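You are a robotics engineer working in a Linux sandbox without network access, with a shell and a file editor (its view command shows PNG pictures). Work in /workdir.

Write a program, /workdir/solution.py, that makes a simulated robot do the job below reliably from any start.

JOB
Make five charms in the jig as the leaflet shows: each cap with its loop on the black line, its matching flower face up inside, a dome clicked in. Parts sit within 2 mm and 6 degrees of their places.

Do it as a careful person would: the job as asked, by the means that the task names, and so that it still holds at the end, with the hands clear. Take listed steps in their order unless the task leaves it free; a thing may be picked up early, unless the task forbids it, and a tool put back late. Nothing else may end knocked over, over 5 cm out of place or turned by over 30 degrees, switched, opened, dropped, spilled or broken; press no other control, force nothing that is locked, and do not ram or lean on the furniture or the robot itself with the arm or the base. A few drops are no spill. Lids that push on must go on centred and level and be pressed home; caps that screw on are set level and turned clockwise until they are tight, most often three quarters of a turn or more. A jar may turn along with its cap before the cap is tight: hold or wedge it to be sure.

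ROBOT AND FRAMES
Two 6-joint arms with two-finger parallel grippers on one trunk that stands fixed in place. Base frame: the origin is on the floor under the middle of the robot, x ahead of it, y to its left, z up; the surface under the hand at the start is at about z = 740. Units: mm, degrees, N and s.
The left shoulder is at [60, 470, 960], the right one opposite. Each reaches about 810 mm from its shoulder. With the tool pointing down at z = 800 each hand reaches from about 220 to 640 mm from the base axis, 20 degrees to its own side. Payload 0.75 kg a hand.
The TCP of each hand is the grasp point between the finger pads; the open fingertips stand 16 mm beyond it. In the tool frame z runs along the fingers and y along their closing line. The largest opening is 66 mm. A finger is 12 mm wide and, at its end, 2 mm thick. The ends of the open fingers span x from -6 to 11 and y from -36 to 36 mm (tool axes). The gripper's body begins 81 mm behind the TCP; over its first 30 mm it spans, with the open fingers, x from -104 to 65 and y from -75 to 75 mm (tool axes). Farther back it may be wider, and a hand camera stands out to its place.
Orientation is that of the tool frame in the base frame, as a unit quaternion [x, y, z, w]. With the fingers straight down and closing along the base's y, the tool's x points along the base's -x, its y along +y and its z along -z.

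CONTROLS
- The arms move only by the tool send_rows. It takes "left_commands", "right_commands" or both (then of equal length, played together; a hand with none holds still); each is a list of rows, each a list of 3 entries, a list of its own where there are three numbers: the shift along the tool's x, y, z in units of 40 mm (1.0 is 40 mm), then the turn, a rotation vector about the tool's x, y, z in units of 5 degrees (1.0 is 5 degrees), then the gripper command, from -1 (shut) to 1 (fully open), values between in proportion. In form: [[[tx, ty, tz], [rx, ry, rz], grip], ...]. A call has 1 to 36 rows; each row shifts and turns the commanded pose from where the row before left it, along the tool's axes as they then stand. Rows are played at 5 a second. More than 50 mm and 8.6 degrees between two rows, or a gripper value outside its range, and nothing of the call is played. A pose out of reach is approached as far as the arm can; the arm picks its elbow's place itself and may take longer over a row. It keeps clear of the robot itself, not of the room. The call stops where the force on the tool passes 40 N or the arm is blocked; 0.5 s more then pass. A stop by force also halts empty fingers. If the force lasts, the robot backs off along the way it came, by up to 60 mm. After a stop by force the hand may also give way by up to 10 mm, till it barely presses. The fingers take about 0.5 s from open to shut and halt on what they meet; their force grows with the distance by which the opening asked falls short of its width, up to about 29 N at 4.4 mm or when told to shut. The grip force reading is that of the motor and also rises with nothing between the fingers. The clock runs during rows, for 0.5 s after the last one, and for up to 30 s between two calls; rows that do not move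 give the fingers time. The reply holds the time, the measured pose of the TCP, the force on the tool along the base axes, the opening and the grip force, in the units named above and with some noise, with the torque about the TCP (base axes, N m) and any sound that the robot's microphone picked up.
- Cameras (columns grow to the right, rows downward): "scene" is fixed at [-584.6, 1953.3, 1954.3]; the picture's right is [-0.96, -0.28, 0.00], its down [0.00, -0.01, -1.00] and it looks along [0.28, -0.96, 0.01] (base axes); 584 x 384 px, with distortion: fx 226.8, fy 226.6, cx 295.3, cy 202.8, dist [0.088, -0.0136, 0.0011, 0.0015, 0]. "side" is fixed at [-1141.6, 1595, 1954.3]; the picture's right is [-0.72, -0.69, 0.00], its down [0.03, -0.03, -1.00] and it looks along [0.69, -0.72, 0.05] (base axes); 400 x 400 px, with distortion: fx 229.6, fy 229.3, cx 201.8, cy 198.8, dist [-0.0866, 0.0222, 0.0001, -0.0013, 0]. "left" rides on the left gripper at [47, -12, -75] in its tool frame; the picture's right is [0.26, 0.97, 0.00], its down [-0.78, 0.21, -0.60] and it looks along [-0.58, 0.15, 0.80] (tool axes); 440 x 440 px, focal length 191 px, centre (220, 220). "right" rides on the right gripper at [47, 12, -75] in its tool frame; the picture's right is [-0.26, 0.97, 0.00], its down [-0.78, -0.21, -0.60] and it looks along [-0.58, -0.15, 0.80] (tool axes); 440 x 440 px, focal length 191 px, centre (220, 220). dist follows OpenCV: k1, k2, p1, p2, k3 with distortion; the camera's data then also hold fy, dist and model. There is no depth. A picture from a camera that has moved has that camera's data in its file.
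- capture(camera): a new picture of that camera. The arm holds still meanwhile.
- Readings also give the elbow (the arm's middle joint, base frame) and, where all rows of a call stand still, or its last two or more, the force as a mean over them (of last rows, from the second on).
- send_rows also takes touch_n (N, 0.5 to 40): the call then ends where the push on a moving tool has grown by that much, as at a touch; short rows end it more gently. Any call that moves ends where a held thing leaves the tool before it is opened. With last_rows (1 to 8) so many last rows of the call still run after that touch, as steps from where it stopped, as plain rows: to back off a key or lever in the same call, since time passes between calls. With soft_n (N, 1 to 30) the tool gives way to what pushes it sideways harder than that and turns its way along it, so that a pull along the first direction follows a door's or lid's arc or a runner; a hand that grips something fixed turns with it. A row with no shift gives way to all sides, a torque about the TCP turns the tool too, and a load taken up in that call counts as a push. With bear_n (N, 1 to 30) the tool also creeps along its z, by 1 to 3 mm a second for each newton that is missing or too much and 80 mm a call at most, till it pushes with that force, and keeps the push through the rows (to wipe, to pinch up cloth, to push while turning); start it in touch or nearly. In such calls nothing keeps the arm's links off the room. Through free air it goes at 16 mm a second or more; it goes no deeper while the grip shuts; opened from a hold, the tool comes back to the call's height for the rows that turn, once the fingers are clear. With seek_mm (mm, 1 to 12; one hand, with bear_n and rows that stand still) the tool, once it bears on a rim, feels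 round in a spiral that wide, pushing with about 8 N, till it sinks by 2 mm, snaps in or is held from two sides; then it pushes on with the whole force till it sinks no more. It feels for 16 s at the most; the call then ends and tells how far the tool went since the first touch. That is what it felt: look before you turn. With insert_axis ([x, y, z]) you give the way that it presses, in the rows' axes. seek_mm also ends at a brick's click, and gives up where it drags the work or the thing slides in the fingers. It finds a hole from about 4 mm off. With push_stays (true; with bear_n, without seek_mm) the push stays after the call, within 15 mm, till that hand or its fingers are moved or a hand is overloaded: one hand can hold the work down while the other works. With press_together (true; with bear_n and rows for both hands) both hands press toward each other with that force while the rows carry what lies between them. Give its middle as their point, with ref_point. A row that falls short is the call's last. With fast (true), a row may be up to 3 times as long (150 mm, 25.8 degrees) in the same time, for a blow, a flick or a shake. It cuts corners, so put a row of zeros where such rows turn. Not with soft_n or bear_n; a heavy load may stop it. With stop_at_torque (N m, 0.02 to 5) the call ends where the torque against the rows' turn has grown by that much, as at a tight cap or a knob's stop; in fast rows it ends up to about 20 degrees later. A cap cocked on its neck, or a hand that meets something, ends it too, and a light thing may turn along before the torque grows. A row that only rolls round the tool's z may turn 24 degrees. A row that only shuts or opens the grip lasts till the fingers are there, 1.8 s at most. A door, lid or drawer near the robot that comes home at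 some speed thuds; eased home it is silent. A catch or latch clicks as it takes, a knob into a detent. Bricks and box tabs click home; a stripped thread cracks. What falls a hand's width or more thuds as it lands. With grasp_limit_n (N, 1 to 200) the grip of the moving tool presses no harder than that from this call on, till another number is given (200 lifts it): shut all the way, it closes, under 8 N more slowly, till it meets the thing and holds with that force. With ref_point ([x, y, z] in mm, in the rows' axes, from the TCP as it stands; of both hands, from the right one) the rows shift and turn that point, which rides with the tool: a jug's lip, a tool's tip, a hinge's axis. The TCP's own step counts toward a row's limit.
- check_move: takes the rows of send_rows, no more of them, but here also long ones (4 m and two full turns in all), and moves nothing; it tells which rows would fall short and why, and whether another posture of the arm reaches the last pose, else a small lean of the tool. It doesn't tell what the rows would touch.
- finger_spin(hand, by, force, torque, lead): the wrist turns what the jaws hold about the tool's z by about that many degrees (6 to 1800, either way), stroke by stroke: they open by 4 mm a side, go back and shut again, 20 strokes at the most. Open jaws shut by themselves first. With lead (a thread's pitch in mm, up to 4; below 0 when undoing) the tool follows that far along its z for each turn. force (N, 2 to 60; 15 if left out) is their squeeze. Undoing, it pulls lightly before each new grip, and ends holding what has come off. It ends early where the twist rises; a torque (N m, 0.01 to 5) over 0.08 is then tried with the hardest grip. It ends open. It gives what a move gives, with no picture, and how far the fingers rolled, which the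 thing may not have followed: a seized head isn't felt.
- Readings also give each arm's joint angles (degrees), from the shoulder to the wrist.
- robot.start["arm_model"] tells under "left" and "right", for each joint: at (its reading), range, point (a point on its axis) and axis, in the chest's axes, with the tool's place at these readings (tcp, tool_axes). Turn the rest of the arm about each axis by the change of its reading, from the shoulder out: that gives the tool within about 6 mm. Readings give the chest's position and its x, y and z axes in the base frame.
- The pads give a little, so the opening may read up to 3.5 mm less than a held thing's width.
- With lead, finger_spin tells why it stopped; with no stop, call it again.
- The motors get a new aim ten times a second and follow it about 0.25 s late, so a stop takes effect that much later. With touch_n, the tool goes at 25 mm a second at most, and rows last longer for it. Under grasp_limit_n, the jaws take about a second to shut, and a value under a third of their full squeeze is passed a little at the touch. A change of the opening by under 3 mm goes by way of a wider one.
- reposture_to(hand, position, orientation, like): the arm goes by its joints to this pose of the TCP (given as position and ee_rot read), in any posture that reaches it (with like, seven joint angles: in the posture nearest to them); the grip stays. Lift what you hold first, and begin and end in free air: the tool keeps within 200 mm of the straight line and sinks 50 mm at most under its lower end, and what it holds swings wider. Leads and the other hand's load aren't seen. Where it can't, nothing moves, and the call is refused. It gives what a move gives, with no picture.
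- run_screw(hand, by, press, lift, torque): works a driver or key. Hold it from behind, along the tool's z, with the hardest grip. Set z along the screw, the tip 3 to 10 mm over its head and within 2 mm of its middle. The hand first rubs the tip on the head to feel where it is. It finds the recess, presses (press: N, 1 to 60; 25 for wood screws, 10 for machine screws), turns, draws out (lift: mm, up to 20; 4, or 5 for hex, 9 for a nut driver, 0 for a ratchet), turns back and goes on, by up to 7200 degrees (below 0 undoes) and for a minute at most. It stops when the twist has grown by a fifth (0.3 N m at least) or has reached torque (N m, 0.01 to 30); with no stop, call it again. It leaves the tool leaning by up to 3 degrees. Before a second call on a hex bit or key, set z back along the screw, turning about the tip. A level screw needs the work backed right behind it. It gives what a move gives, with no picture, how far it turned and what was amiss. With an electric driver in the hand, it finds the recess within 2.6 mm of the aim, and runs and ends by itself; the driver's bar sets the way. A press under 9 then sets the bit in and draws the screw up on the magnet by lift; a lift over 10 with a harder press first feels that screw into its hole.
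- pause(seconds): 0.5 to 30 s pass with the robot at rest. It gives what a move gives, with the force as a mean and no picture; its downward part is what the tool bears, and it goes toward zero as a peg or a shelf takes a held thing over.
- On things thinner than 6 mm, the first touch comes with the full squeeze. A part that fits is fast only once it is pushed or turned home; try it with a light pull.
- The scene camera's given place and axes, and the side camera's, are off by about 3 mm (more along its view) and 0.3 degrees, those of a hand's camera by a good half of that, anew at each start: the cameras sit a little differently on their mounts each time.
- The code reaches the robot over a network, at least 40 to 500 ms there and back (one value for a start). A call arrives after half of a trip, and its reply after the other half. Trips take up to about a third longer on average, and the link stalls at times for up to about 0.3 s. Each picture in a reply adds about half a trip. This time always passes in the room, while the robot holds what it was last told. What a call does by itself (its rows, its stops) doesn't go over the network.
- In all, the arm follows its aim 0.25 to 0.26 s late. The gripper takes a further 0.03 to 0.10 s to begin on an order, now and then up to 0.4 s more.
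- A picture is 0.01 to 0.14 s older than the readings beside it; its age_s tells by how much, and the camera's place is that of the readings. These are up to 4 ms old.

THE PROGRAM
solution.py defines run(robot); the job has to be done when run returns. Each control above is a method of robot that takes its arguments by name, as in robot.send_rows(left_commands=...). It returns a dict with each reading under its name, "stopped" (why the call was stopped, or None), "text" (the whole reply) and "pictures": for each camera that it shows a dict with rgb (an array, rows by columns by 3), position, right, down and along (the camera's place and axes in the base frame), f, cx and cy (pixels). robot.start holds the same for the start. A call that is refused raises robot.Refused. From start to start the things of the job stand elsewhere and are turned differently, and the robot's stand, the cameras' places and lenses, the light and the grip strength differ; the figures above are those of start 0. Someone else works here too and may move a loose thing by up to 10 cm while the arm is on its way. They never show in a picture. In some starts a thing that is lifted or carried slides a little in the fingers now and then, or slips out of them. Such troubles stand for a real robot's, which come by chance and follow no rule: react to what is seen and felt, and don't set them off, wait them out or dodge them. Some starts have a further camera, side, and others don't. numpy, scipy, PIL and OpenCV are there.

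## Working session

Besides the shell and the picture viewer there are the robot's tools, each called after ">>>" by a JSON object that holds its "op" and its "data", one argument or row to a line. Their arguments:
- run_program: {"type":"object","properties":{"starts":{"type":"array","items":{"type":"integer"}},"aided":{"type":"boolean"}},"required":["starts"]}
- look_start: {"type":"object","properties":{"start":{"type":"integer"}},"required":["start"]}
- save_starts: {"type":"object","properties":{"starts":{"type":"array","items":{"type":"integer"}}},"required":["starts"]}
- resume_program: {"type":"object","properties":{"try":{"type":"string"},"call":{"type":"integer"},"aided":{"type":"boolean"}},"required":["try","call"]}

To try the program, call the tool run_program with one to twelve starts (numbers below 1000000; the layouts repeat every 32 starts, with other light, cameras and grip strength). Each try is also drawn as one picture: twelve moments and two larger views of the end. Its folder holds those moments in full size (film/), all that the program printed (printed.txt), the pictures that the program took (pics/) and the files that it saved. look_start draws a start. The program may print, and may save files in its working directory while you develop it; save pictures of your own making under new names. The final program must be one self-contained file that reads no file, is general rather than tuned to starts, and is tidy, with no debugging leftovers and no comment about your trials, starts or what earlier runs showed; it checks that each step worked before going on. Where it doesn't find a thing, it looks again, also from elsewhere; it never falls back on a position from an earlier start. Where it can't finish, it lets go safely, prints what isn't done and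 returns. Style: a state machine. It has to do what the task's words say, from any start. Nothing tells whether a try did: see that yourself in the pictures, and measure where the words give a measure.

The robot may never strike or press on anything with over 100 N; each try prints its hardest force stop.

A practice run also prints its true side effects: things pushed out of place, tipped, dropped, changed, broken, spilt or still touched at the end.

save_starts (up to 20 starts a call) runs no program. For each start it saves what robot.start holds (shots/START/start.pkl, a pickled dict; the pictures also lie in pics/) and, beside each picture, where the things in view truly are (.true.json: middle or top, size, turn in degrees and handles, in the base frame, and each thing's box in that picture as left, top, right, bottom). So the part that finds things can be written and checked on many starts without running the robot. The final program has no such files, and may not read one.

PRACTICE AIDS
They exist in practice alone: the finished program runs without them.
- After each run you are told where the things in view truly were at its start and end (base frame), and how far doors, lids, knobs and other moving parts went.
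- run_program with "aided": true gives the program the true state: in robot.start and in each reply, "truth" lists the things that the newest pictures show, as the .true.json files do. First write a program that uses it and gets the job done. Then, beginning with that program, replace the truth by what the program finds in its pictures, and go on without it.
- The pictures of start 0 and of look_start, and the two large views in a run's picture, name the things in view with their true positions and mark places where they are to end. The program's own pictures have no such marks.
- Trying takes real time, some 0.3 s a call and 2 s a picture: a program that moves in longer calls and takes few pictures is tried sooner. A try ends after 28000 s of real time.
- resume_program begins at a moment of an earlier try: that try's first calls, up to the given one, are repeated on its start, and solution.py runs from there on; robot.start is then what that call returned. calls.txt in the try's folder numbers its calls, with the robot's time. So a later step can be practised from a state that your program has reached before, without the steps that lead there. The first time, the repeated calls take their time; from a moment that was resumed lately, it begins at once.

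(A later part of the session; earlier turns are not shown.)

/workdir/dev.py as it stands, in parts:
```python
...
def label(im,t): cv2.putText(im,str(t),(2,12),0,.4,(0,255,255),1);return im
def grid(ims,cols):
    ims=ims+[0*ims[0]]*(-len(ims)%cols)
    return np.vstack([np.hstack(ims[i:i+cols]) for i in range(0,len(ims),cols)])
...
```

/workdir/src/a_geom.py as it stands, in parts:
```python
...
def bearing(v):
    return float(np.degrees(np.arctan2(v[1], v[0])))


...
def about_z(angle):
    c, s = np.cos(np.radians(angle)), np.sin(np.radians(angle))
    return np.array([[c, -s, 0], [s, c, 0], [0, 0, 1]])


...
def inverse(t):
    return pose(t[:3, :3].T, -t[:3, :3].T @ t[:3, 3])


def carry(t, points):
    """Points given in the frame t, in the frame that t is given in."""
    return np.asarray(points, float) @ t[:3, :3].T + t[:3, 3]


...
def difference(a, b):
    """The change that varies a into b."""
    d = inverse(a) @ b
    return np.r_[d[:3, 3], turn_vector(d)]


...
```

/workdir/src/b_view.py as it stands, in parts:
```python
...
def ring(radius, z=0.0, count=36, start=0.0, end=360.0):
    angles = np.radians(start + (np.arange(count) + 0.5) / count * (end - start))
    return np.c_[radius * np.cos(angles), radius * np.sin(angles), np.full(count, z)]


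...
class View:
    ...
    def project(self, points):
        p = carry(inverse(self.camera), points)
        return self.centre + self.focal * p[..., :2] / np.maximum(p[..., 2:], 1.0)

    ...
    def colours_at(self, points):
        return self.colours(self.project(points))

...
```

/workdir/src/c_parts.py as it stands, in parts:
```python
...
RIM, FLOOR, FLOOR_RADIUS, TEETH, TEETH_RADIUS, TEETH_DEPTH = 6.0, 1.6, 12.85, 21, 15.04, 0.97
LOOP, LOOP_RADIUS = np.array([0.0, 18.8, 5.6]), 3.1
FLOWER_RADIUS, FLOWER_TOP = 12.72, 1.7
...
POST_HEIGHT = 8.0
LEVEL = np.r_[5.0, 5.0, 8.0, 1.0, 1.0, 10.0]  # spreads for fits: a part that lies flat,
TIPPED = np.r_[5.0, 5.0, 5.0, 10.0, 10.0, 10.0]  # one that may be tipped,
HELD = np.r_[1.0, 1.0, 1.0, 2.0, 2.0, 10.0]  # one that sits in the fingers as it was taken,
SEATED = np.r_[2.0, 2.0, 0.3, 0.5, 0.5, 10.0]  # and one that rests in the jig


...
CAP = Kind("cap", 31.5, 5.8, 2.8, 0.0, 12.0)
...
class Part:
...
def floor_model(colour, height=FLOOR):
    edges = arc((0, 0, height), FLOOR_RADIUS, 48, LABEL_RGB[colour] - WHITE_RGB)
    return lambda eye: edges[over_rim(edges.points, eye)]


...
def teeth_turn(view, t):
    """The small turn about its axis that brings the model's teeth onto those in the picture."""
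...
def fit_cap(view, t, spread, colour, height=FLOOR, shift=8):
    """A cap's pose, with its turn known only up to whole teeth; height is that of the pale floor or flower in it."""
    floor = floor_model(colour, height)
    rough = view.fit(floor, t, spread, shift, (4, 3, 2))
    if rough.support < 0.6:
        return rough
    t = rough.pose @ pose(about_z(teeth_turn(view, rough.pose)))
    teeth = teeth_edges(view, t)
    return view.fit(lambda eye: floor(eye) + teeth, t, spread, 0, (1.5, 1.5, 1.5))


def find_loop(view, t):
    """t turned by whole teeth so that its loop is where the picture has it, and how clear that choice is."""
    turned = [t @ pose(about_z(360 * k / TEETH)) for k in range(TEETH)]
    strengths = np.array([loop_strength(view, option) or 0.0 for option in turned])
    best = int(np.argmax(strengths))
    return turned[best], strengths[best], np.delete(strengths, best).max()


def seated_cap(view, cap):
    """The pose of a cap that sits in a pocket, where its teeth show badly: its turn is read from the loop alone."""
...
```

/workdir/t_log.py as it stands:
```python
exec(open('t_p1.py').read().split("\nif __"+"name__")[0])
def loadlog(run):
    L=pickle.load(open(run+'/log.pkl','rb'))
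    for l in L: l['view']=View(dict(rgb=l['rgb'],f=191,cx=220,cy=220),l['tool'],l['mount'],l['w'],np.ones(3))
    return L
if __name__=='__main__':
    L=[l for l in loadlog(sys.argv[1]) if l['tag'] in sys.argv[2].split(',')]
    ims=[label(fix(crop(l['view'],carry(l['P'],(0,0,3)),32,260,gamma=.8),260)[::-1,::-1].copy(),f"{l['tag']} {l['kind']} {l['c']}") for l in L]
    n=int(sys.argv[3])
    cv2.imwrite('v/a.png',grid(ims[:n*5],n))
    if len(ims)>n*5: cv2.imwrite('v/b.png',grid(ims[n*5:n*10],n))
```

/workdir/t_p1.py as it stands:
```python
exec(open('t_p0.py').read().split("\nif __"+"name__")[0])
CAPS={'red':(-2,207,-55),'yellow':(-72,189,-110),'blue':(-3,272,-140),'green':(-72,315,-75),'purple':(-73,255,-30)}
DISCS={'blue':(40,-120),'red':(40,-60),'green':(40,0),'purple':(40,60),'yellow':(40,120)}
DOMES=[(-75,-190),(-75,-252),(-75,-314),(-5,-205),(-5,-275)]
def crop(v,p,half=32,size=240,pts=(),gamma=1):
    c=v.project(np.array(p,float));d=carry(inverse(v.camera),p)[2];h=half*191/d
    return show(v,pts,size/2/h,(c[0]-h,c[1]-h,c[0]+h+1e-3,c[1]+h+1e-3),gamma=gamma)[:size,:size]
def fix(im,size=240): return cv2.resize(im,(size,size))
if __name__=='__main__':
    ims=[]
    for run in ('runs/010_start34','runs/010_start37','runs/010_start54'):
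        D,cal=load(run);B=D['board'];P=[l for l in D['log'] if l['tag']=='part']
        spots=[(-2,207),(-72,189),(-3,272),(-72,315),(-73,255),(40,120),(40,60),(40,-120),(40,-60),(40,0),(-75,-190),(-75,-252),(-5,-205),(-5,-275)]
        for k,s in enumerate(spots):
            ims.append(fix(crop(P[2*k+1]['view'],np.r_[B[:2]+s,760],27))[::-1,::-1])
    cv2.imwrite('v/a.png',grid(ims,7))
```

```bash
                onward = (there + self.handling + self.seating).min() + (40 if kind is FLOWER else 10)
                self.relays.append((onward, pose(about_z(heading), spot)))
                self.relaying = np.minimum(self.relaying, there + onward)

    def _strains(self, t):
        return np.array([[[strain(side, tool) for tool in row] for row in t @ self.grips] for side in SIDES])

    def best_grip(self, side_in_use, further_cost):
        """The arm and the tool's pose in the part's frame."""
        costs = self._strains(self.part.pose) + self.handling + np.minimum(self.seating, self.relaying)
        costs += np.array([1.5 * (side != side_in_use) for side in SIDES])[:, None, None]
        for index in map(tuple, np.argwhere(np.isfinite(costs))):
            costs[index] += further_cost(SIDES[index[0]], self.part.pose @ self.grips[index[1:]])
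        best = np.unravel_index(np.argmin(costs), costs.shape)
        if not np.isfinite(costs[best]):
            raise Setback("it lies out of reach")
        return SIDES[best[0]], self.grips[best[1:]]

    def best_relay(self, side, held):
        """The cost and the pose of putting the held part down on the table."""
        return min(((min(onward, 999) + strain(side, t @ inverse(held)), t) for onward, t in self.relays),
                   key=lambda option: option[0], default=(np.inf, None))
EOF
cat > src/e_task.py <<'EOF'


# ---------------------------------------------------------------------------- the job

class State(Enum):
    WAKE = auto()
    CALIBRATE = auto()
    CHOOSE = auto()
    SEARCH = auto()
    APPROACH = auto()
    GRASP = auto()
    CARRY = auto()
    PLACE = auto()
    SET_DOWN = auto()
    INSPECT = auto()
    PRESS = auto()
    RECOVER = auto()
    FINISH = auto()
    DONE = auto()


@dataclass
class Charm:
    """What is known to be in one pocket."""
    cap: np.ndarray = None  # its pose in the jig's frame, once it sits right
    flower: bool = False
    dome: bool = False  # laid in
    clicked: bool = False
    reviewed: bool = False
    abandoned: bool = False

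    def lacks(self, kind):
        return self.cap is None if kind is CAP else not self.flower if kind is FLOWER else not self.clicked


LEAFLET = [(0, CAP), (0, FLOWER), (0, DOME)] + [(pocket, kind) for kind in (CAP, FLOWER, DOME) for pocket in (1, 2, 3, 4)]
# Views of the jig that bring every joint into play: mm along it, distance, swing and lean.
CALIBRATION_VIEWS = ((0, 130, 0, 20), (-50, 90, 55, 12), (0, 120, 105, 0), (40, 130, 25, 28), (-40, 70, 0, 35),
                     (-30, 100, 0, -8), (30, 60, -25, 20), (50, 90, -55, 12), (0, 120, -105, 0))
SEARCH_POINTS = [np.array([x, y, TABLE + 17]) for x in (540, 400, 280) for y in (230, 60, -60, -230)]
MOST_SETBACKS, MOST_STATES = 8, 900


def pocket_pose(pocket):
    return pose(None, (pocket_x(pocket), POCKET_Y, -POCKET_DEPTH))


class Job:
    def __init__(self, robot):
        self.robot, self.calibration = robot, Calibration()
        self.arms = {side: Arm(robot, side, self.calibration) for side in SIDES}
        self.arm = None  # the one in use; the other is parked
        self.calibrated = set()
        self.charms = [Charm() for _ in COLOURS]
        self.pocket, self.kind = LEAFLET[0]  # the step at hand
        self.setbacks = Counter()
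        self.sightings, self.posts = [], []  # loose parts, and the places of emptied posts
        self.lost_at = None  # where the part of this step was last had
        self.part, self.grip = None, None  # the part at hand, and the tool's pose in its frame
        self.held = None  # its pose in the tool frame
        self.failed_grips = []
        self.jig = None  # as last seen by the arm in use

    def run(self):
        handlers = {State.WAKE: self.wake, State.CALIBRATE: self.calibrate, State.CHOOSE: self.choose,
                    State.SEARCH: self.search, State.APPROACH: self.approach, State.GRASP: self.grasp,
                    State.CARRY: self.carry, State.PLACE: self.place, State.SET_DOWN: self.set_down,
                    State.INSPECT: self.inspect, State.PRESS: self.press, State.RECOVER: self.recover,
                    State.FINISH: self.finish}
        state, count = State.WAKE, 0
        while state is not State.DONE:
            count += 1
            try:
                state = handlers[state]()
            except (Setback, self.robot.Refused, np.linalg.LinAlgError) as setback:
                print(f"{COLOURS[self.pocket]} {self.kind.name}, {state.name.lower()}: {setback}")
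                self.setbacks[self.pocket, self.kind] += 1
                state = State.DONE if state is State.FINISH else State.RECOVER
            if count > MOST_STATES and state is not State.DONE:
                state = State.FINISH
        self.report()

    def report(self):
        for pocket, kind in LEAFLET:
            if self.charms[pocket].lacks(kind):
                print(f"Not done: the {kind.name} of the {COLOURS[pocket]} charm.")
        if not any(self.charms[pocket].lacks(kind) for pocket, kind in LEAFLET):
            print("All five charms are made.")

    # ------------------------------------------------------------------ moving and looking

    @property
    def charm(self):
        return self.charms[self.pocket]

    @property
    def safe_level(self):
        """A height at which the fingertips and what they hold pass over everything."""
        if self.jig is None:
            return JIG_TOP + 50
        return max(carry(self.jig, (x, y, 0))[2] for x in (-140, 140) for y in (-36, 36)) + (24 if self.held is not None else 32)

    @staticmethod
    def parking(side):
        return tool_with_tip(leaning(30 * MIRROR[side], 0), (300, -330 * MIRROR[side], 900))

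    def use(self, side):
        if self.arm is not None and self.arm.side != side:
            self.arm.travel(self.parking(self.arm.side), self.safe_level)
            self.jig = self.calibration.jig
        self.arm = self.arms[side]

    def go(self, goal):
        self.arm.travel(goal, self.safe_level)

    def look_at(self, point, distance, swing=0.0):
        """A view of point from the nearer arm, or from the one that holds a part."""
        if self.held is None:
            self.use(min(SIDES, key=lambda side: flat_distance(point, SHOULDER[side]) - 40 * (self.arms[side] is self.arm)))
            self.arm.grip = FULL_OPENING
        self.go(viewpoint(self.arm.side, point, distance, swing))
        return self.arm.look()

    def see_jig(self, view):
        """Takes the jig's pose from this view if it shows there."""
        if self.held is not None:
            view.hide(carry(view.tool @ self.held, np.vstack([ring(17, 0, 12), ring(17, DOME_TOP, 12)])))
        filled = {pocket for pocket, charm in enumerate(self.charms) if charm.cap is not None}
        fit = fit_jig(view, self.calibration.jig, filled)
        if fit is None or tilt_of(fit.pose) > 20 or abs(fit.pose[2, 3] - JIG_TOP) > 40:
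            return False
        if self.calibration.jig is None:
            self.calibration.forget_jig(fit.pose)
        seen = inverse(view.tool) @ fit.pose
        self.calibration.learn(self.arm.side, self.arm.q, seen, fit.covariance)
        view.tool = self.arm.tool
        self.jig = view.tool @ seen
        return True

    def find_jig(self):
        last = np.array([420.0, 0.0, JIG_TOP]) if self.jig is None else self.jig[:3, 3]
        for point in [last] + sorted(SEARCH_POINTS, key=lambda point: flat_distance(point, last)):
            if self.see_jig(self.look_at(point, 150)):
                return
        raise Setback("the jig isn't to be seen")

    def in_a_pocket(self, place, pockets=range(5)):
        return any(flat_distance(place, (self.jig @ pocket_pose(pocket))[:3, 3]) < 7 for pocket in pockets)

    def footing_of(self, part):
        """The height of the surface round a part: it sits on a post, in a pocket or flat on something."""
        if jig_distance(self.jig, [part.place])[0] < 5:
            return POCKET_DEPTH if part.kind is CAP and self.in_a_pocket(part.place) else 0.0
        levels = self.posts + [other.place for other in self.sightings if other.footing < 0]
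        levels = [place[2] for place in sorted(levels, key=lambda place: flat_distance(place, part.place))[:7]]
        return 0.0 if part.place[2] < (np.median(levels) if len(levels) > 2 else TABLE + 14) - 4.5 else -POST_HEIGHT

    def note_parts(self, view, level=TABLE + 17):
        """Remembers the loose parts that this view shows, and returns them."""
        filled = [pocket for pocket, charm in enumerate(self.charms) if charm.cap is not None]
        parts = [part for part in spot_parts(view, level) if part.place[2] > TABLE - 15
                 and not self.in_a_pocket(part.place, filled if part.merit > 0.22 else range(5))
                 and not (part.kind is DOME and any(flat_distance(part.place, post) < 20 for post in self.posts))]
        for part in parts:
            part.footing = -POST_HEIGHT if part.kind is DOME else self.footing_of(part)
            self.sightings = [other for other in self.sightings if flat_distance(other.place, part.place) > 22] + [part]
        return parts

    def forget(self, place):
        self.sightings = [other for other in self.sightings if flat_distance(other.place, place) > 22]

    def wanted(self, part):
        """Whether this is a part for the step at hand. A cap that holds its flower is spotted as a flower."""
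        kind = FLOWER if self.kind is CAP and self.charm.flower else self.kind
        return part.kind is kind and (kind is DOME or part.colour == self.pocket)

    def take_up(self, part):
        """Makes a sighting the part at hand."""
        if part.kind is not self.kind:
            part = Part(CAP, part.colour, above(part.pose, -FLOOR), part.merit, part.footing, FLOOR + FLOWER_TOP)
            part.footing = self.footing_of(part)
        self.part = part

    # ------------------------------------------------------------------ planning

    def seat(self):
        """Where the part of this step belongs, as the pose of the cap's underside."""
        cap = self.charm.cap
        return self.jig @ (pocket_pose(self.pocket) if cap is None else cap)

    def routes(self):
        spots = [np.array([x, y, TABLE]) for x in (265, 320) for y in (0, -50, 50, -100, 100)]
        spots = [spot for spot in spots if jig_distance(self.jig, [spot])[0] > 70
                 and all(flat_distance(spot, other.place) > 60 for other in self.sightings if other is not self.part)]
        return Routes(self.part, self.seat(), spots[:3])

    def plan_grip(self, turn_known):
        part = self.part
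        others = [other.place for other in self.sightings if flat_distance(other.place, part.place) > 22]
        others += [post - (0, 0, 7) for post in self.posts if flat_distance(post, part.place) > 12]
        others = [place for place in others if flat_distance(place, part.place) < 70]

        def further_cost(side, tool):
            failures = sum(side == failed and norm(difference(tool, t)[3:]) < 15 for failed, t in self.failed_grips)
            return crowding(part, tool, self.jig, others) + 4 * failures

        routes = self.routes() if turn_known else Routes(replace(part, kind=replace(part.kind)), self.seat(), [])
        side, self.grip = routes.best_grip(self.arm.side, further_cost)
        self.use(side)

    def release_pose(self, turn):
        """The tool's pose that holds the part over its seat, with the fingers just clear of the jig or the cap's rim."""
        tool = inverse(self.held)
        lowest = carry(tool, hand_points(self.kind.width + 4))[:, 2].min()
        lift = (POCKET_DEPTH if self.kind is CAP else RIM) + 1.2 - lowest
        return self.seat() @ pose(about_z(turn), (0, 0, max(lift, 1.0))) @ tool

    # ------------------------------------------------------------------ states

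    def wake(self):
        for side, arm in self.arms.items():
            arm.reposture(self.parking(side))
            arm.set_grip(FULL_OPENING)
            arm.look()
        return State.CALIBRATE

    def calibrate(self):
        """Each arm looks at the jig from many poses, which shows how it differs from its readings."""
        if self.jig is None:
            self.find_jig()
        side = self.arm.side if self.arm.side not in self.calibrated else next(s for s in SIDES if s not in self.calibrated)
        self.use(side)
        gains, misses = [], 0
        for along, distance, swing, lean in CALIBRATION_VIEWS:
            goal = viewpoint(side, carry(self.jig, (along, 0, 0)), distance, swing, lean)
            if not np.isfinite(strain(side, goal)):
                continue
            self.go(goal)
            view = self.arm.look()
            if self.see_jig(view):
                gains.append(colour_gains(view, self.jig))
                if len(gains) > 3:
                    self.note_parts(view)
            elif (misses := misses + 1) == 2:
                self.find_jig()
                self.use(side)
        if len(gains) < 4 or self.arm.mount is None:
            raise Setback(f"the {side} camera shows too little of the jig or of its own fingers")
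        gains = [gain for gain in gains if gain is not None]
        self.arm.gains = self.arm.gains * (np.median(gains, 0) if gains else 1)
        self.calibrated.add(side)
        return State.CHOOSE if len(self.calibrated) == 2 else State.CALIBRATE

    def choose(self):
        self.part, self.lost_at, self.failed_grips = None, None, []
        for self.pocket, self.kind in LEAFLET:
            if self.charm.lacks(self.kind) and not self.charm.abandoned:
                return State.PRESS if self.kind is DOME and self.charm.dome else State.SEARCH
        for self.pocket, charm in enumerate(self.charms):
            if not charm.reviewed and not charm.abandoned:
                charm.reviewed = True
                return State.INSPECT
        return State.FINISH

    def search(self):
        """Finds the part for this step: first round where it was lost, if it was, else among those seen so far."""
        if self.lost_at is not None:
            centre, self.lost_at = np.r_[self.lost_at[:2], TABLE + 17], None
            for offset in np.vstack([np.zeros(3), ring(65, 0, 4)]):
                view = self.look_at(centre + offset, 70)
                self.see_jig(view)
                parts = self.note_parts(view)
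                if self.kind is DOME:
                    parts = self.loose_domes(view, centre + offset)
                for part in filter(self.wanted, parts):
                    self.take_up(part)
                    return State.APPROACH
        start = {CAP: 230, FLOWER: 0, DOME: -230}[self.kind] if not self.sightings else self.arm.tip[1]
        for point in [None] + sorted(SEARCH_POINTS, key=lambda point: 3 * abs(point[0] - 540) + abs(point[1] - start)):
            if point is not None:
                view = self.look_at(point, 100)
                self.see_jig(view)
                self.note_parts(view)
            parts = list(filter(self.wanted, self.sightings))
            if parts:
                self.take_up(min(parts, key=lambda part: flat_distance(part.place, self.seat()[:3, 3]) if part.kind is DOME
                                 else -part.merit))
                return State.APPROACH
        raise Setback("it isn't to be seen")

    def loose_domes(self, view, point):
        levels = (TABLE - 3, TABLE + 6) + ((self.jig[2, 3],) if jig_distance(self.jig, [point])[0] < 70 else ())
        taken = self.posts + [part.place for part in self.sightings]
        return [dome for dome in spot_loose_domes(view, point, levels)
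                if not self.in_a_pocket(dome.place) and all(flat_distance(dome.place, place) > 10 for place in taken)]

    def see_part(self, view):
        """Takes the pose of the part at hand from this view; the part may have been moved meanwhile."""
        part = self.part
        seen = refit(view, part, LEVEL, 10)
        on_sight = part.kind is DOME and part.footing >= 0
        if seen is None or not on_sight and not looks_right(view, replace(part, pose=seen)):
            self.forget(part.place)
            parts = list(filter(self.wanted, self.note_parts(view)))
            if not parts:
                self.lost_at = part.place
                raise Setback("it isn't where it was seen")
            self.take_up(min(parts, key=lambda other: flat_distance(other.place, part.place)))
            part, seen = self.part, self.part.pose
        part.pose = seen
        if part.kind is not DOME and part.footing <= 0:
            part.footing = self.footing_of(part)
        if part.footing < 0:
            part.pose = pose(about_z(bearing(seen[:3, 0])), part.place)
        elif part.kind is not DOME and (tipped := refit(view, part, TIPPED, 0)) is not None and tilt_of(tipped) > 4:
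            part.pose = tipped

    def approach(self):
        """Hovers over the part, looking and planning anew till the picture agrees with the plan."""
        turn_known, planned, height = self.kind is not CAP, None, 40.0
        for _ in range(6):
            if planned is None:
                self.plan_grip(turn_known)
                planned = self.part.pose
            self.arm.grip, before = FULL_OPENING, self.part.pose
            self.go(above(before @ self.grip, height))
            view = self.arm.look()
            self.note_parts(view)
            self.see_part(view)
            if self.kind is CAP:
                turned, best, second = find_loop(view, self.part.pose)
                if best > 0.06 and best > 1.5 * second:
                    self.part.pose, planned = turned, planned if turn_known else None
                    turn_known = True
                elif not turn_known:
                    self.failed_grips.append((self.arm.side, before @ self.grip))
                    planned = None
            if planned is not None:
                change = difference(planned, self.part.pose)
                if norm(change[:3]) > 12 or norm(change[3:]) > 8:
                    planned = None
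                elif height < 25 and norm(difference(before, self.part.pose)[:3]) < 4:
                    return State.GRASP
            height = 18.0 if norm(self.part.place - before[:3, 3]) < 30 else 40.0
        raise Setback("the pictures of it don't agree")

    def grasp(self):
        arm, part = self.arm, self.part
        goal = part.pose @ self.grip
        if part.footing >= part.kind.toe - 0.5:
            goal = above(goal, -0.5 - 0.5 * len(self.failed_grips))  # so that the fingertips rest on the surface
        self.failed_grips.append((arm.side, goal))
        arm.grip = part.kind.width + SPARE
        arm.move(above(goal, 6), goal, step=8.0)
        arm.settle(goal, (0.9, 0.7), tries=8 if part.footing < 0 else 4)
        if norm(arm.tip - tip_of(goal)) > 3.5:
            raise Setback("the fingers don't get round it")
        arm.set_grip(0, grasp_limit_n=part.kind.squeeze)
        self.forget(part.place)
        self.lost_at = part.place
        if abs(arm.opening - part.kind.width + 0.5) > 2.5:
            arm.set_grip(part.kind.width + SPARE)
            raise Setback("the fingers missed it")
        if part.footing < 0:
            self.posts.append(part.place)
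        self.held = inverse(arm.tool) @ part.pose
        self.held[1, 3] = 0.0
        self.failed_grips = []
        arm.move(above(arm.tool, 25), step=10.0)
        self.see_held(arm.look())
        return State.CARRY

    def holding(self):
        return self.held is not None and self.arm.opening > self.kind.width - 5

    def see_held(self, view):
        """Takes the part's pose in the fingers from this view, as it may have slid there."""
        if not self.holding():
            raise Setback("it has slipped from the fingers")
        part = replace(self.part, pose=view.tool @ self.held, footing=0.0)
        firm, slid = refit(view, part, HELD, 3), None
        if self.kind is not DOME:
            slid = refit(view, part, TIPPED, 8)
        if slid is not None and (firm is None or norm(difference(firm, slid)[:3]) > 2 or norm(difference(firm, slid)[3:5]) > 6):
            firm = slid
        if firm is None:
            return
        if self.kind is CAP:
            turned, best, second = find_loop(view, firm)
            if best > 0.06 and best > 1.5 * second:
                firm = turned
        self.held = inverse(view.tool) @ firm

    def carry(self):
        """Brings the part over its seat, till the picture shows both where they are expected."""
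        for _ in range(4):
            def cost(turn):
                tool = self.release_pose(turn)
                return strain(self.arm.side, tool) + norm(difference(self.arm.tool, tool)[3:]) / 60
            self.turn = min([0] if self.kind is CAP else HEADINGS, key=cost)
            if cost(self.turn) > 14 and self.routes().best_relay(self.arm.side, self.held)[0] + 8 < cost(self.turn):
                return State.SET_DOWN
            if not np.isfinite(cost(self.turn)):
                raise Setback("there is no way to its place")
            goal = self.release_pose(self.turn)
            self.go(above(goal, 16))
            view = self.arm.look()
            self.see_held(view)
            if not self.see_jig(view):
                self.find_jig()
                continue
            change = difference(goal, self.release_pose(self.turn))
            if norm(change[:3]) < 7 and norm(change[3:]) < 6:
                return State.PLACE
        raise Setback("the pictures of its place don't agree")

    def place(self):
        arm, goal, middle = self.arm, self.release_pose(self.turn), self.held[:3, 3]
        arm.move(above(goal, 4), step=8.0)
        arm.settle(above(goal, 4), (1.2, 1.5), middle, tries=3)
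        arm.move(goal, step=3.0)
        arm.settle(goal, (0.6, 0.8), middle, tries=10)
        if not self.holding():
            raise Setback("it has slipped from the fingers")
        if flat_distance(carry(arm.tool, middle), carry(goal, middle)) > 1.3:
            raise Setback("the hand doesn't come to rest over its place")
        arm.sounds.clear()
        self.let_go()
        self.charm.dome |= self.kind is DOME
        self.charm.clicked |= self.kind is DOME and any("snap" in sound for sound in arm.sounds)
        return State.INSPECT

    def let_go(self):
        arm = self.arm
        self.lost_at, self.held = arm.tip, None
        arm.set_grip(self.kind.width + 8)
        arm.move(above(arm.tool, 22), step=10.0)
        arm.set_grip(FULL_OPENING)

    def set_down(self):
        """Puts the part on the table, turned so that a new grip can bring it to its seat."""
        arm, (cost, spot) = self.arm, self.routes().best_relay(self.arm.side, self.held)
        if not np.isfinite(cost):
            raise Setback("there is no free spot to put it down")
        goal = spot @ inverse(self.held)
        self.go(above(goal, 14))
        arm.settle(above(goal, 14), (3.0, 2.0), tries=2)
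        for height in np.arange(11.0, -18.0, -3.0):
            arm.move(above(goal, height), step=3.0)
            if arm.tip[2] - tip_of(goal)[2] > height + 3.0:
                break
        if not self.holding():
            raise Setback("it has slipped from the fingers")
        self.part = replace(self.part, pose=arm.tool @ self.held, footing=0.0)
        self.let_go()
        return State.CHOOSE if self.charm.abandoned else State.APPROACH

    def inspect(self):
        """Looks at the pocket of this step and goes on by what is in it."""
        charm, seat = self.charm, self.seat()
        near = flat_distance(self.arm.tip, seat[:3, 3]) < 12 and self.arm.opening > FULL_OPENING - 3
        view = self.arm.look() if near else self.look_at(seat[:3, 3], 40)
        if not self.see_jig(view) or norm(self.seat()[:3, 3] - seat[:3, 3]) > 25:
            self.find_jig()
            view = self.look_at(self.seat()[:3, 3], 40)
            self.see_jig(view)
        place = self.jig @ pocket_pose(self.pocket)
        flower = charm.flower or shows_flower(view, self.seat() @ pose(None, (0, 0, FLOOR)), self.pocket)
        cap = Part(CAP, self.pocket, self.seat(), 1.0, POCKET_DEPTH, FLOOR + FLOWER_TOP * flower)
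        cap.pose = seated_cap(view, cap)
        charm.cap = None
        if cap.pose is None or norm(difference(place, cap.pose)[:2]) > 2.2:
            self.kind, self.lost_at = CAP, place[:3, 3]
            raise Setback("it isn't in its pocket")
        if abs(difference(place, cap.pose)[5]) > 3.5:
            self.kind, self.part = CAP, cap
            self.setbacks[self.pocket, CAP] += 1
            print(f"{COLOURS[self.pocket]} cap: its loop is {difference(place, cap.pose)[5]:.0f} degrees off the line")
            return State.APPROACH if self.setbacks[self.pocket, CAP] <= MOST_SETBACKS else State.RECOVER
        charm.cap, charm.flower = pose(None, carry(inverse(self.jig), cap.place)), bool(flower)
        charm.cap[2, 3] = -POCKET_DEPTH
        if self.kind is FLOWER and not flower:
            self.lost_at = place[:3, 3]
            return State.SEARCH
        return State.CHOOSE

    def press(self):
        """Presses the dome's top with the shut fingertips till it clicks."""
        seat, top = self.seat(), DOME.seat + DOME_TOP
        options = [(side, seat @ grip_on(top + 0.3, top, heading, lean), lean)
                   for side in SIDES for lean in LEANS for heading in HEADINGS]
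        side, goal, _ = min(options, key=lambda o: strain(*o[:2]) + abs(o[2]) / 2 + 4 * (o[0] != self.arm.side)
                            + norm(difference(self.arm.tool, o[1])[3:]) / 60)
        self.use(side)
        arm, grip = self.arm, inverse(seat) @ goal
        if flat_distance(arm.tip, seat[:3, 3]) > 12 or norm(difference(arm.tool, goal)[3:]) > 10:
            self.go(above(goal, 18))
            if not self.see_jig(arm.look()) or norm(self.seat()[:3, 3] - seat[:3, 3]) > 10:
                return State.INSPECT
        seat = self.seat()
        goal, point = seat @ grip, carry(inverse(grip), (0, 0, top))
        arm.grip = 7.0
        arm.move(above(goal, 6), above(goal, 2.5), step=8.0)
        arm.settle(above(goal, 2.5), (1.0, 0.8), point)
        arm.sounds.clear()
        for sunk in arm.pushes(point, -seat[:3, 2], (3, 5, 7, 9, 12, 15, 18, 22)):
            self.charm.clicked = any("snap" in sound for sound in arm.sounds)
            if self.charm.clicked or sunk > 7.5:
                break
        arm.way[:] = 0
        arm.move(above(arm.tool, 22), step=10.0)
        arm.set_grip(FULL_OPENING)
        if not self.charm.clicked:
            if sunk > 7.5:
                self.charm.dome, self.lost_at = False, seat[:3, 3]
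            raise Setback("there is no dome in the cap" if sunk > 7.5 else "it hasn't clicked")
        return State.INSPECT

    def recover(self):
        """Gets the hand into free air after a setback, and decides how to go on."""
        given_up = self.setbacks[self.pocket, self.kind] > MOST_SETBACKS
        if self.setbacks[self.pocket, self.kind] > MOST_SETBACKS + 3 or given_up and len(self.calibrated) < 2:
            return State.FINISH
        self.charm.abandoned |= given_up
        if self.arm is None:
            return State.WAKE
        arm = self.arm
        if self.held is not None and not self.holding():
            self.lost_at, self.held = arm.tip, None
        elif self.held is None and arm.opening > 10:
            arm.grip = arm.opening + 6
        arm.move(above(arm.tool, max(10.0, self.safe_level + 15 - arm.tip[2])), step=12.0)
        arm.reposture(within_reach(arm.side, above(arm.tool, 15), 570.0))
        if len(self.calibrated) < 2:
            return State.CALIBRATE
        if self.held is not None:
            return State.SET_DOWN if given_up else State.CARRY
        if given_up:
            return State.CHOOSE
        if self.lost_at is not None and self.in_reach_of_seat(self.lost_at) or self.kind is DOME and self.charm.dome:
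            return State.INSPECT
        return State.SEARCH

    def in_reach_of_seat(self, place):
        return self.charm.cap is not None and self.kind is FLOWER and flat_distance(place, self.seat()[:3, 3]) < 40

    def finish(self):
        if self.arm is not None:
            if self.holding():
                self.arm.move(above(self.arm.tool, TABLE + 35 - self.arm.tip[2]), step=8.0)
                self.let_go()
            self.go(self.parking(self.arm.side))
        return State.DONE


def run(robot):
    Job(robot).run()
EOF
python3 - <<'EOF'
s=open('/workdir/src/c_parts.py').read()
s=s.replace('''def flower_model(eye):''','''def seated_cap(view, cap):
    """The pose of a cap that sits in a pocket, where its teeth show badly: its turn is read from the loop alone."""
    fit = view.fit(floor_model(cap.colour, cap.lining), cap.pose, SEATED, 4, (3, 2, 1.5))
    if fit.support < 0.7:
        return None
    turns = np.arange(-180, 180, 1.0)
    strengths = np.array([loop_strength(view, fit.pose @ pose(about_z(angle))) or 0.0 for angle in turns])
    best = turns[np.argmax(strengths * np.where(np.abs(turns) < 25, 1.0, 0.6))]
    weights = np.maximum(strengths - 0.6 * strengths[turns == best], 0) * (np.abs(wrap(turns - best)) < 6)
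    return fit.pose @ pose(about_z(best + weights @ wrap(turns - best) / max(weights.sum(), 1e-9)))


def flower_model(eye):''')
open('/workdir/src/c_parts.py','w').write(s)
EOF
cat > t_e0.py <<'EOF'
exec(open('t_log.py').read().split("\nif __"+"name__")[0])
for l in loadlog('runs/011_start38'):
    if l['tag'] in ('after','pressed'):
        cap=Part(CAP,l['c'],l['P'],1,4.2,FLOOR+FLOWER_TOP*(l['kind']!='cap' and l['c']!=4));t0=time.time();T=seated_cap(l['view'],cap)
        print(l['tag'],l['kind'],l['c'],None if T is None else difference(l['P'],T),None if T is None else round(loop_strength(l['view'],T),2),shows_flower(l['view'],l['P']@pose(None,(0,0,FLOOR)),l['c']),round(time.time()-t0,2))
EOF
python3 t_e0.py
```

```text
after cap 0 [-0.09 -0.01 -0.02  0.    0.    6.8 ] 0.52 False 0.09
after flower 0 [-0.41  0.56 -0.03  0.02  0.    3.5 ] 0.77 True 0.08
after dome 0 [-0.44 -0.38 -0.01 -0.   -0.05 -1.03] 0.65 True 0.08
pressed dome 0 None None False 0.0
after cap 4 [  0.09  -0.05  -0.06  -0.03   0.01 -16.48] 0.44 False 0.08
after flower 4 [ 0.39 -0.13 -0.   -0.    0.01 -7.93] 0.28 False 0.08
after dome 4 [ 0.1   0.43 -0.08  0.07 -0.03 -8.5 ] 0.54 False 0.08
pressed dome 4 [ 0.66 -0.22 -0.01  0.01  0.01 -8.4 ] 0.5 False 0.08
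after cap 2 [-0.21  0.21 -0.03 -0.01 -0.01  6.7 ] 0.46 False 0.08
after flower 2 [ 0.3   0.14 -0.02  0.01 -0.   -0.71] 0.51 True 0.08
```

```bash
cd /workdir && cat > t_e0.py <<'EOF'
exec(open('t_log.py').read().split("\nif __"+"name__")[0])
ims=[]
for l in loadlog('runs/011_start38'):
    if l['tag'] in ('after','pressed'):
        v=l['view'];cap=Part(CAP,l['c'],l['P'],1,4.2,FLOOR+FLOWER_TOP*(l['kind']!='cap' and l['c']!=4));T=seated_cap(v,cap)
        if T is None: continue
        pts=[(v.project(carry(T,LOOP+ring(LOOP_RADIUS,0,14,-30,210))),(0,255,0)),(v.project(carry(T,ring(12.85,cap.lining,24))),(255,0,0)),(v.project(carry(l['P'],[(0,y,4.2) for y in range(18,33,2)])),(0,0,255)),(v.project(carry(l['P'],ring(16.7,4.2,30))),(0,255,255))]
        ims.append(label(fix(crop(v,carry(T,(0,8,3)),24,420,pts,gamma=.8),420)[::-1,::-1].copy(),f"{l['tag']} {l['kind']} {l['c']} {difference(l['P'],T)[5]:.1f}"))
cv2.imwrite('v/a.png',grid(ims,3))
EOF
python3 t_e0.py
```

```text
(no output)
```

View /workdir/v/a.png

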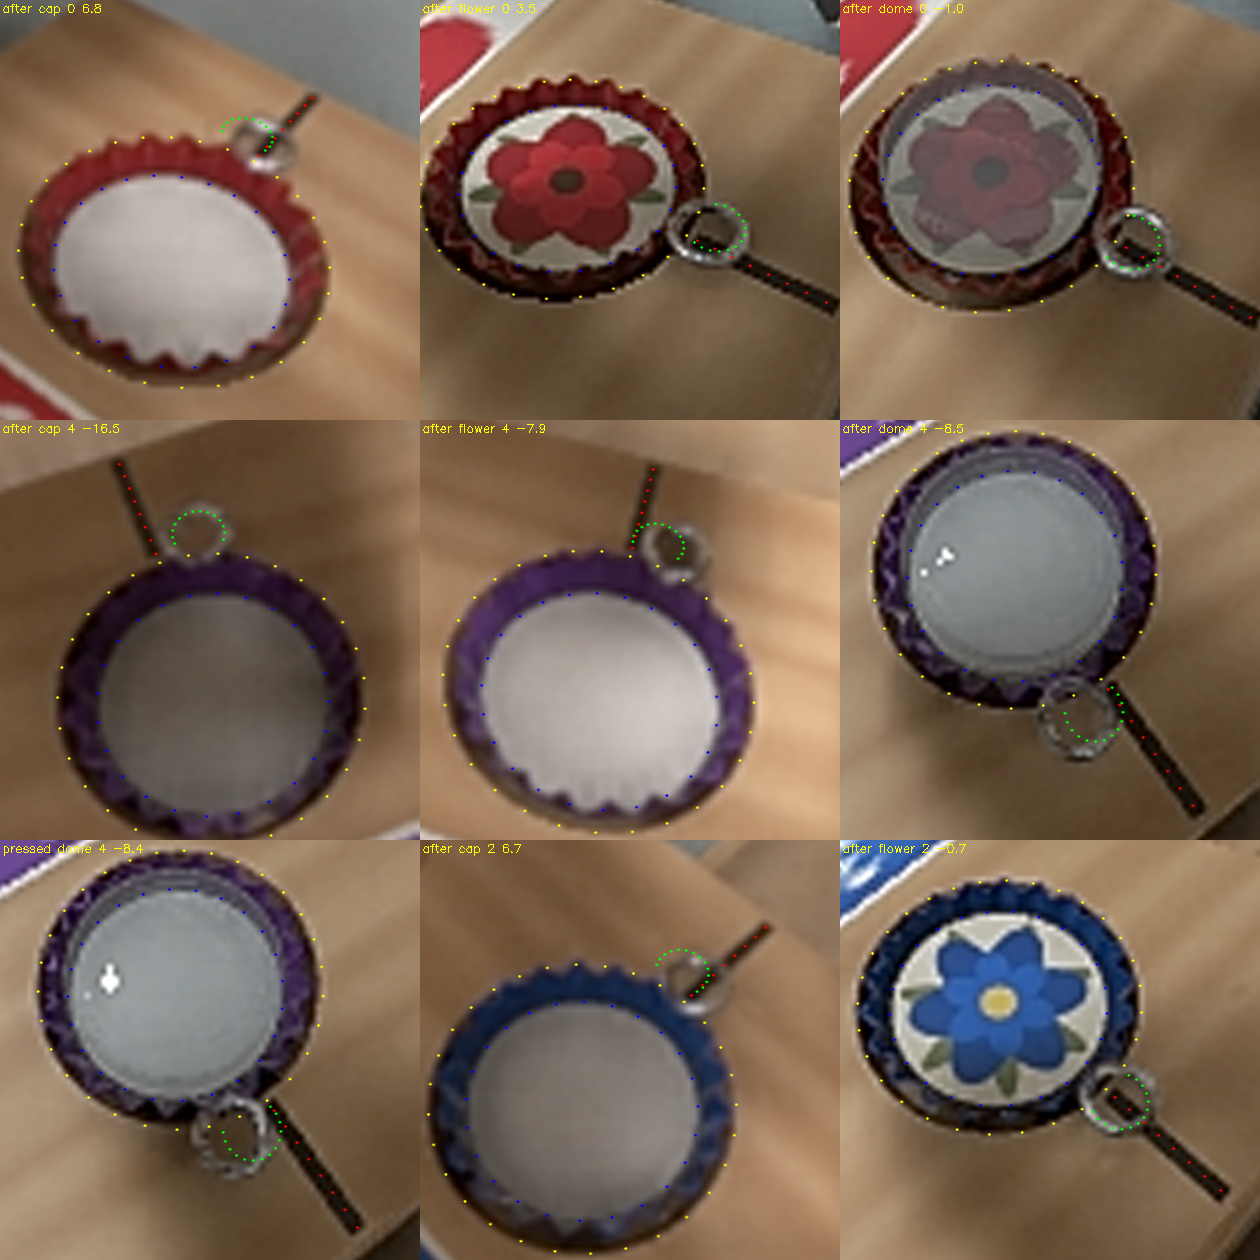

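```bash
cd /workdir && cat > t_e1.py <<'EOF'
exec(open('t_log.py').read().split("\nif __"+"name__")[0])
def sheen(view,t,angles,dr=0,R=3.2,z=0):
    turns=np.array([about_z(a) for a in angles])
    inner,wire,outer=(np.log(view.colours_at(carry(t,(LOOP+(0,dr,z)+ring(R+d,0,20,-40,220))@turns.transpose(0,2,1)))[...,2]+12) for d in (-1.6,0,1.6))
    return np.clip(wire-np.maximum(inner,outer),-.1,.3).mean(1)
for l in loadlog('runs/011_start38'):
    if l['tag'] in ('after','pressed'):
        v=l['view'];cap=Part(CAP,l['c'],l['P'],1,4.2,FLOOR+FLOWER_TOP*(l['kind']!='cap' and l['c']!=4))
        fit=v.fit(floor_model(cap.colour,cap.lining),cap.pose,SEATED,4,(3,2,1.5));A=np.arange(-180,180,.5)
        if fit.support<.7: continue
        o=[(s.max(),A[s.argmax()],dr,R,z,s[np.abs(A-A[s.argmax()])>8].max()) for dr in np.arange(-1,1.1,.25) for R in (2.8,3,3.2,3.4,3.6) for z in (0,) for s in [sheen(v,fit.pose,A,dr,R,z)]]
        s=sheen(v,fit.pose,A)
        print(l['tag'],l['kind'],l['c'],round(fit.support,2),np.array(max(o)),'plain',A[s.argmax()],s.max().round(2),'teeth',round(teeth_turn(v,fit.pose),1))
EOF
python3 t_e1.py
```

```text
after cap 0 1.0 [ 0.12 -1.5   1.    3.    0.    0.09] plain 0.5 0.07 teeth 2.9
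after flower 0 1.0 [ 0.29  7.5  -0.5   3.6   0.    0.07] plain 6.0 0.23 teeth -7.3
after dome 0 0.94 [ 0.28 -4.    0.25  3.6   0.    0.08] plain -4.0 0.19 teeth -5.5
after cap 4 1.0 [ 0.25 -9.   -0.25  3.6   0.    0.08] plain -9.0 0.24 teeth -0.4
after flower 4 1.0 [  0.17 -13.5    0.5    3.6    0.     0.07] plain -13.5 0.09 teeth 2.0
after dome 4 0.98 [ 0.21 -8.    0.    3.4   0.    0.09] plain -7.5 0.21 teeth 7.5
pressed dome 4 1.0 [ 0.29 -9.5  -0.5   3.6   0.    0.08] plain -10.5 0.26 teeth 3.8
after cap 2 1.0 [ 0.12  4.5  -0.5   3.6   0.    0.04] plain 2.5 0.09 teeth 3.4
after flower 2 1.0 [ 0.21  5.   -0.25  3.4   0.    0.09] plain 5.0 0.19 teeth 3.9
```

```bash
cd /workdir && cat > t_e2.py <<'EOF'
exec(open('t_e1.py').read().split("\nfor l in")[0])
ims=[]
for l in loadlog('runs/011_start38'):
    if l['tag'] in ('after','pressed'):
        v=l['view'];cap=Part(CAP,l['c'],l['P'],1,4.2,FLOOR+FLOWER_TOP*(l['kind']!='cap' and l['c']!=4))
        fit=v.fit(floor_model(cap.colour,cap.lining),cap.pose,SEATED,4,(3,2,1.5))
        if fit.support<.7: continue
        g=np.arange(-10,10,.1);P=np.stack(np.broadcast_arrays(g,LOOP[1]-g[:,None],LOOP[2]),-1)
        im=v.colours_at(carry(fit.pose,P));im=np.clip(im/np.percentile(im,98)*255,0,255).astype('u1')[...,::-1].copy()
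        b=cv2.cvtColor(im[...,0].copy(),cv2.COLOR_GRAY2BGR)
        for x in (im,b): cv2.circle(x,(100,100),31,(0,255,0),1);cv2.circle(x,(100,100),1,(0,0,255),-1)
        ims.append(label(np.hstack([im,b]),f"{l['tag']} {l['kind']} {l['c']}"))
cv2.imwrite('v/a.png',grid(ims,3))
EOF
python3 t_e2.py
```

```text
(no output)
```

View /workdir/v/a.png

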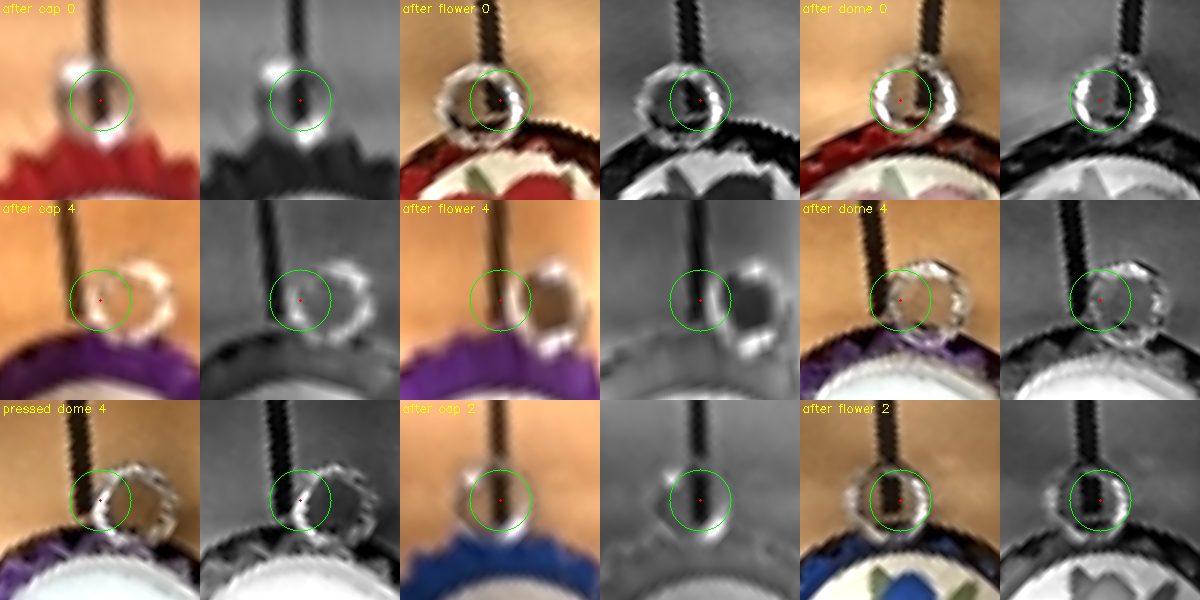

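```bash
cd /workdir && python3 - <<'EOF'
s=open('src/c_parts.py').read()
s=s.replace('''LEVEL = np.r_[5.0, 5.0, 8.0, 1.0, 1.0, 10.0]  # spreads for fits: a part that lies flat,
TIPPED = np.r_[5.0, 5.0, 5.0, 10.0, 10.0, 10.0]  # one that may be tipped,
HELD = np.r_[1.0, 1.0, 1.0, 2.0, 2.0, 10.0]  # one that sits in the fingers as it was taken,
SEATED = np.r_[2.0, 2.0, 0.3, 0.5, 0.5, 10.0]  # and one that rests in the jig
''','''LEVEL = np.r_[5.0, 5.0, 8.0, 1.0, 1.0, 0.01]  # spreads for fits of a round edge: a part that lies flat,
TIPPED = np.r_[5.0, 5.0, 5.0, 10.0, 10.0, 0.01]  # one that may be tipped,
HELD = np.r_[1.0, 1.0, 1.0, 2.0, 2.0, 0.01]  # one that sits in the fingers as it was taken,
SEATED = np.r_[2.0, 2.0, 0.3, 0.5, 0.5, 0.01]  # and one that rests in the jig
''').replace("return view.fit(lambda eye: floor(eye) + teeth, t, spread, 0, (1.5, 1.5, 1.5))","return view.fit(lambda eye: floor(eye) + teeth, t, np.r_[spread[:5], 5.0], 0, (1.5, 1.5, 1.5))")
open('src/c_parts.py','w').write(s)
EOF
python3 t_e1.py; python3 t_e2.py; cat > t_e3.py <<'EOF'
exec(open('t_log.py').read().split("\nif __"+"name__")[0])
for l in loadlog('runs/011_start38'):
    if l['tag'] in ('at','held','over','set') and l['kind']=='cap':
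        v=l['view'];f=fit_cap(v,l['P'],TIPPED,l['c'],shift=4);T,b,s=find_loop(v,f.pose)
        print(l['tag'],l['c'],round(f.support,2),difference(l['P'],f.pose),round(difference(l['P'],T)[5],1),round(b,2),round(s,2),'heading in hand',round(bearing((inverse(v.tool)@T)[:2,1]),1),l['w'])
EOF
python3 t_e3.py
```

```text
after cap 0 1.0 [ 0.12 -3.5   1.    3.    0.    0.09] plain -1.5 0.07 teeth 0.8
after flower 0 1.0 [ 0.29  2.   -0.25  3.6   0.    0.08] plain 1.0 0.23 teeth 4.0
after dome 0 1.0 [0.28 0.5  0.25 3.6  0.   0.08] plain 1.0 0.19 teeth -1.2
after cap 4 1.0 [  0.25 -15.5    0.     3.6    0.     0.07] plain -15.0 0.24 teeth -6.6
after flower 4 1.0 [  0.17 -13.5    0.5    3.6    0.     0.07] plain -13.5 0.09 teeth 2.0
after dome 4 0.98 [  0.22 -14.     0.     3.2    0.     0.09] plain -14.0 0.22 teeth 1.1
pressed dome 4 1.0 [  0.29 -13.5   -0.5    3.6    0.     0.08] plain -16.0 0.25 teeth 2.1
after cap 2 1.0 [ 0.13  2.5  -0.5   3.6   0.    0.04] plain 0.5 0.09 teeth 1.5
after flower 2 1.0 [0.21 1.5  0.   3.6  0.   0.08] plain 1.0 0.19 teeth 0.2
at 0 0.96 [ 0.14 -0.39  0.4   0.31  0.51 -0.  ] -0.0 0.24 0.11 heading in hand -158.2 45.0
held 0 0.91 [-0.89 -0.13  0.24  0.16  1.37  0.04] 0.0 0.19 0.08 heading in hand -158.2 31.3
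over 0 0.95 [-0.34  0.71 -0.46 -0.44  0.1   0.37] 0.4 0.29 0.04 heading in hand -158.4 31.3
set 0 0.95 [-0.45  0.2   0.15  0.19  0.05 -0.05] -0.0 0.29 0.04 heading in hand -158.3 31.3
at 4 0.94 [-0.28  0.08  0.18 -0.54  0.01  0.16] 0.2 0.33 0.02 heading in hand 149.7 46.8
held 4 0.99 [-0.75  0.05  0.34 -0.97 -0.45 -0.14] -0.1 0.35 0.04 heading in hand 150.1 31.7
over 4 0.94 [ 0.15  0.67 -1.35 -0.18 -1.6   6.23] -10.9 0.41 0.33 heading in hand 161.0 31.3
set 4 0.91 [-0.04  0.77 -0.38 -1.16  1.29  0.2 ] -16.9 0.38 0.13 heading in hand 160.8 31.3
at 2 0.93 [ 0.08 -0.32  0.46 -0.9   0.09  0.11] 0.1 0.43 0.03 heading in hand -149.9 45.0
held 2 0.95 [-0.7  -0.56  0.05  0.41 -0.37  0.05] 0.1 0.16 0.08 heading in hand -149.8 31.7
over 2 0.91 [-0.16  0.67 -0.11 -0.36  0.42  0.08] 0.1 0.16 0.08 heading in hand -149.8 31.7
set 2 0.95 [-0.74  0.66 -0.45 -0.62 -0.9  -0.28] -0.3 0.25 0.03 heading in hand -149.6 31.7
```

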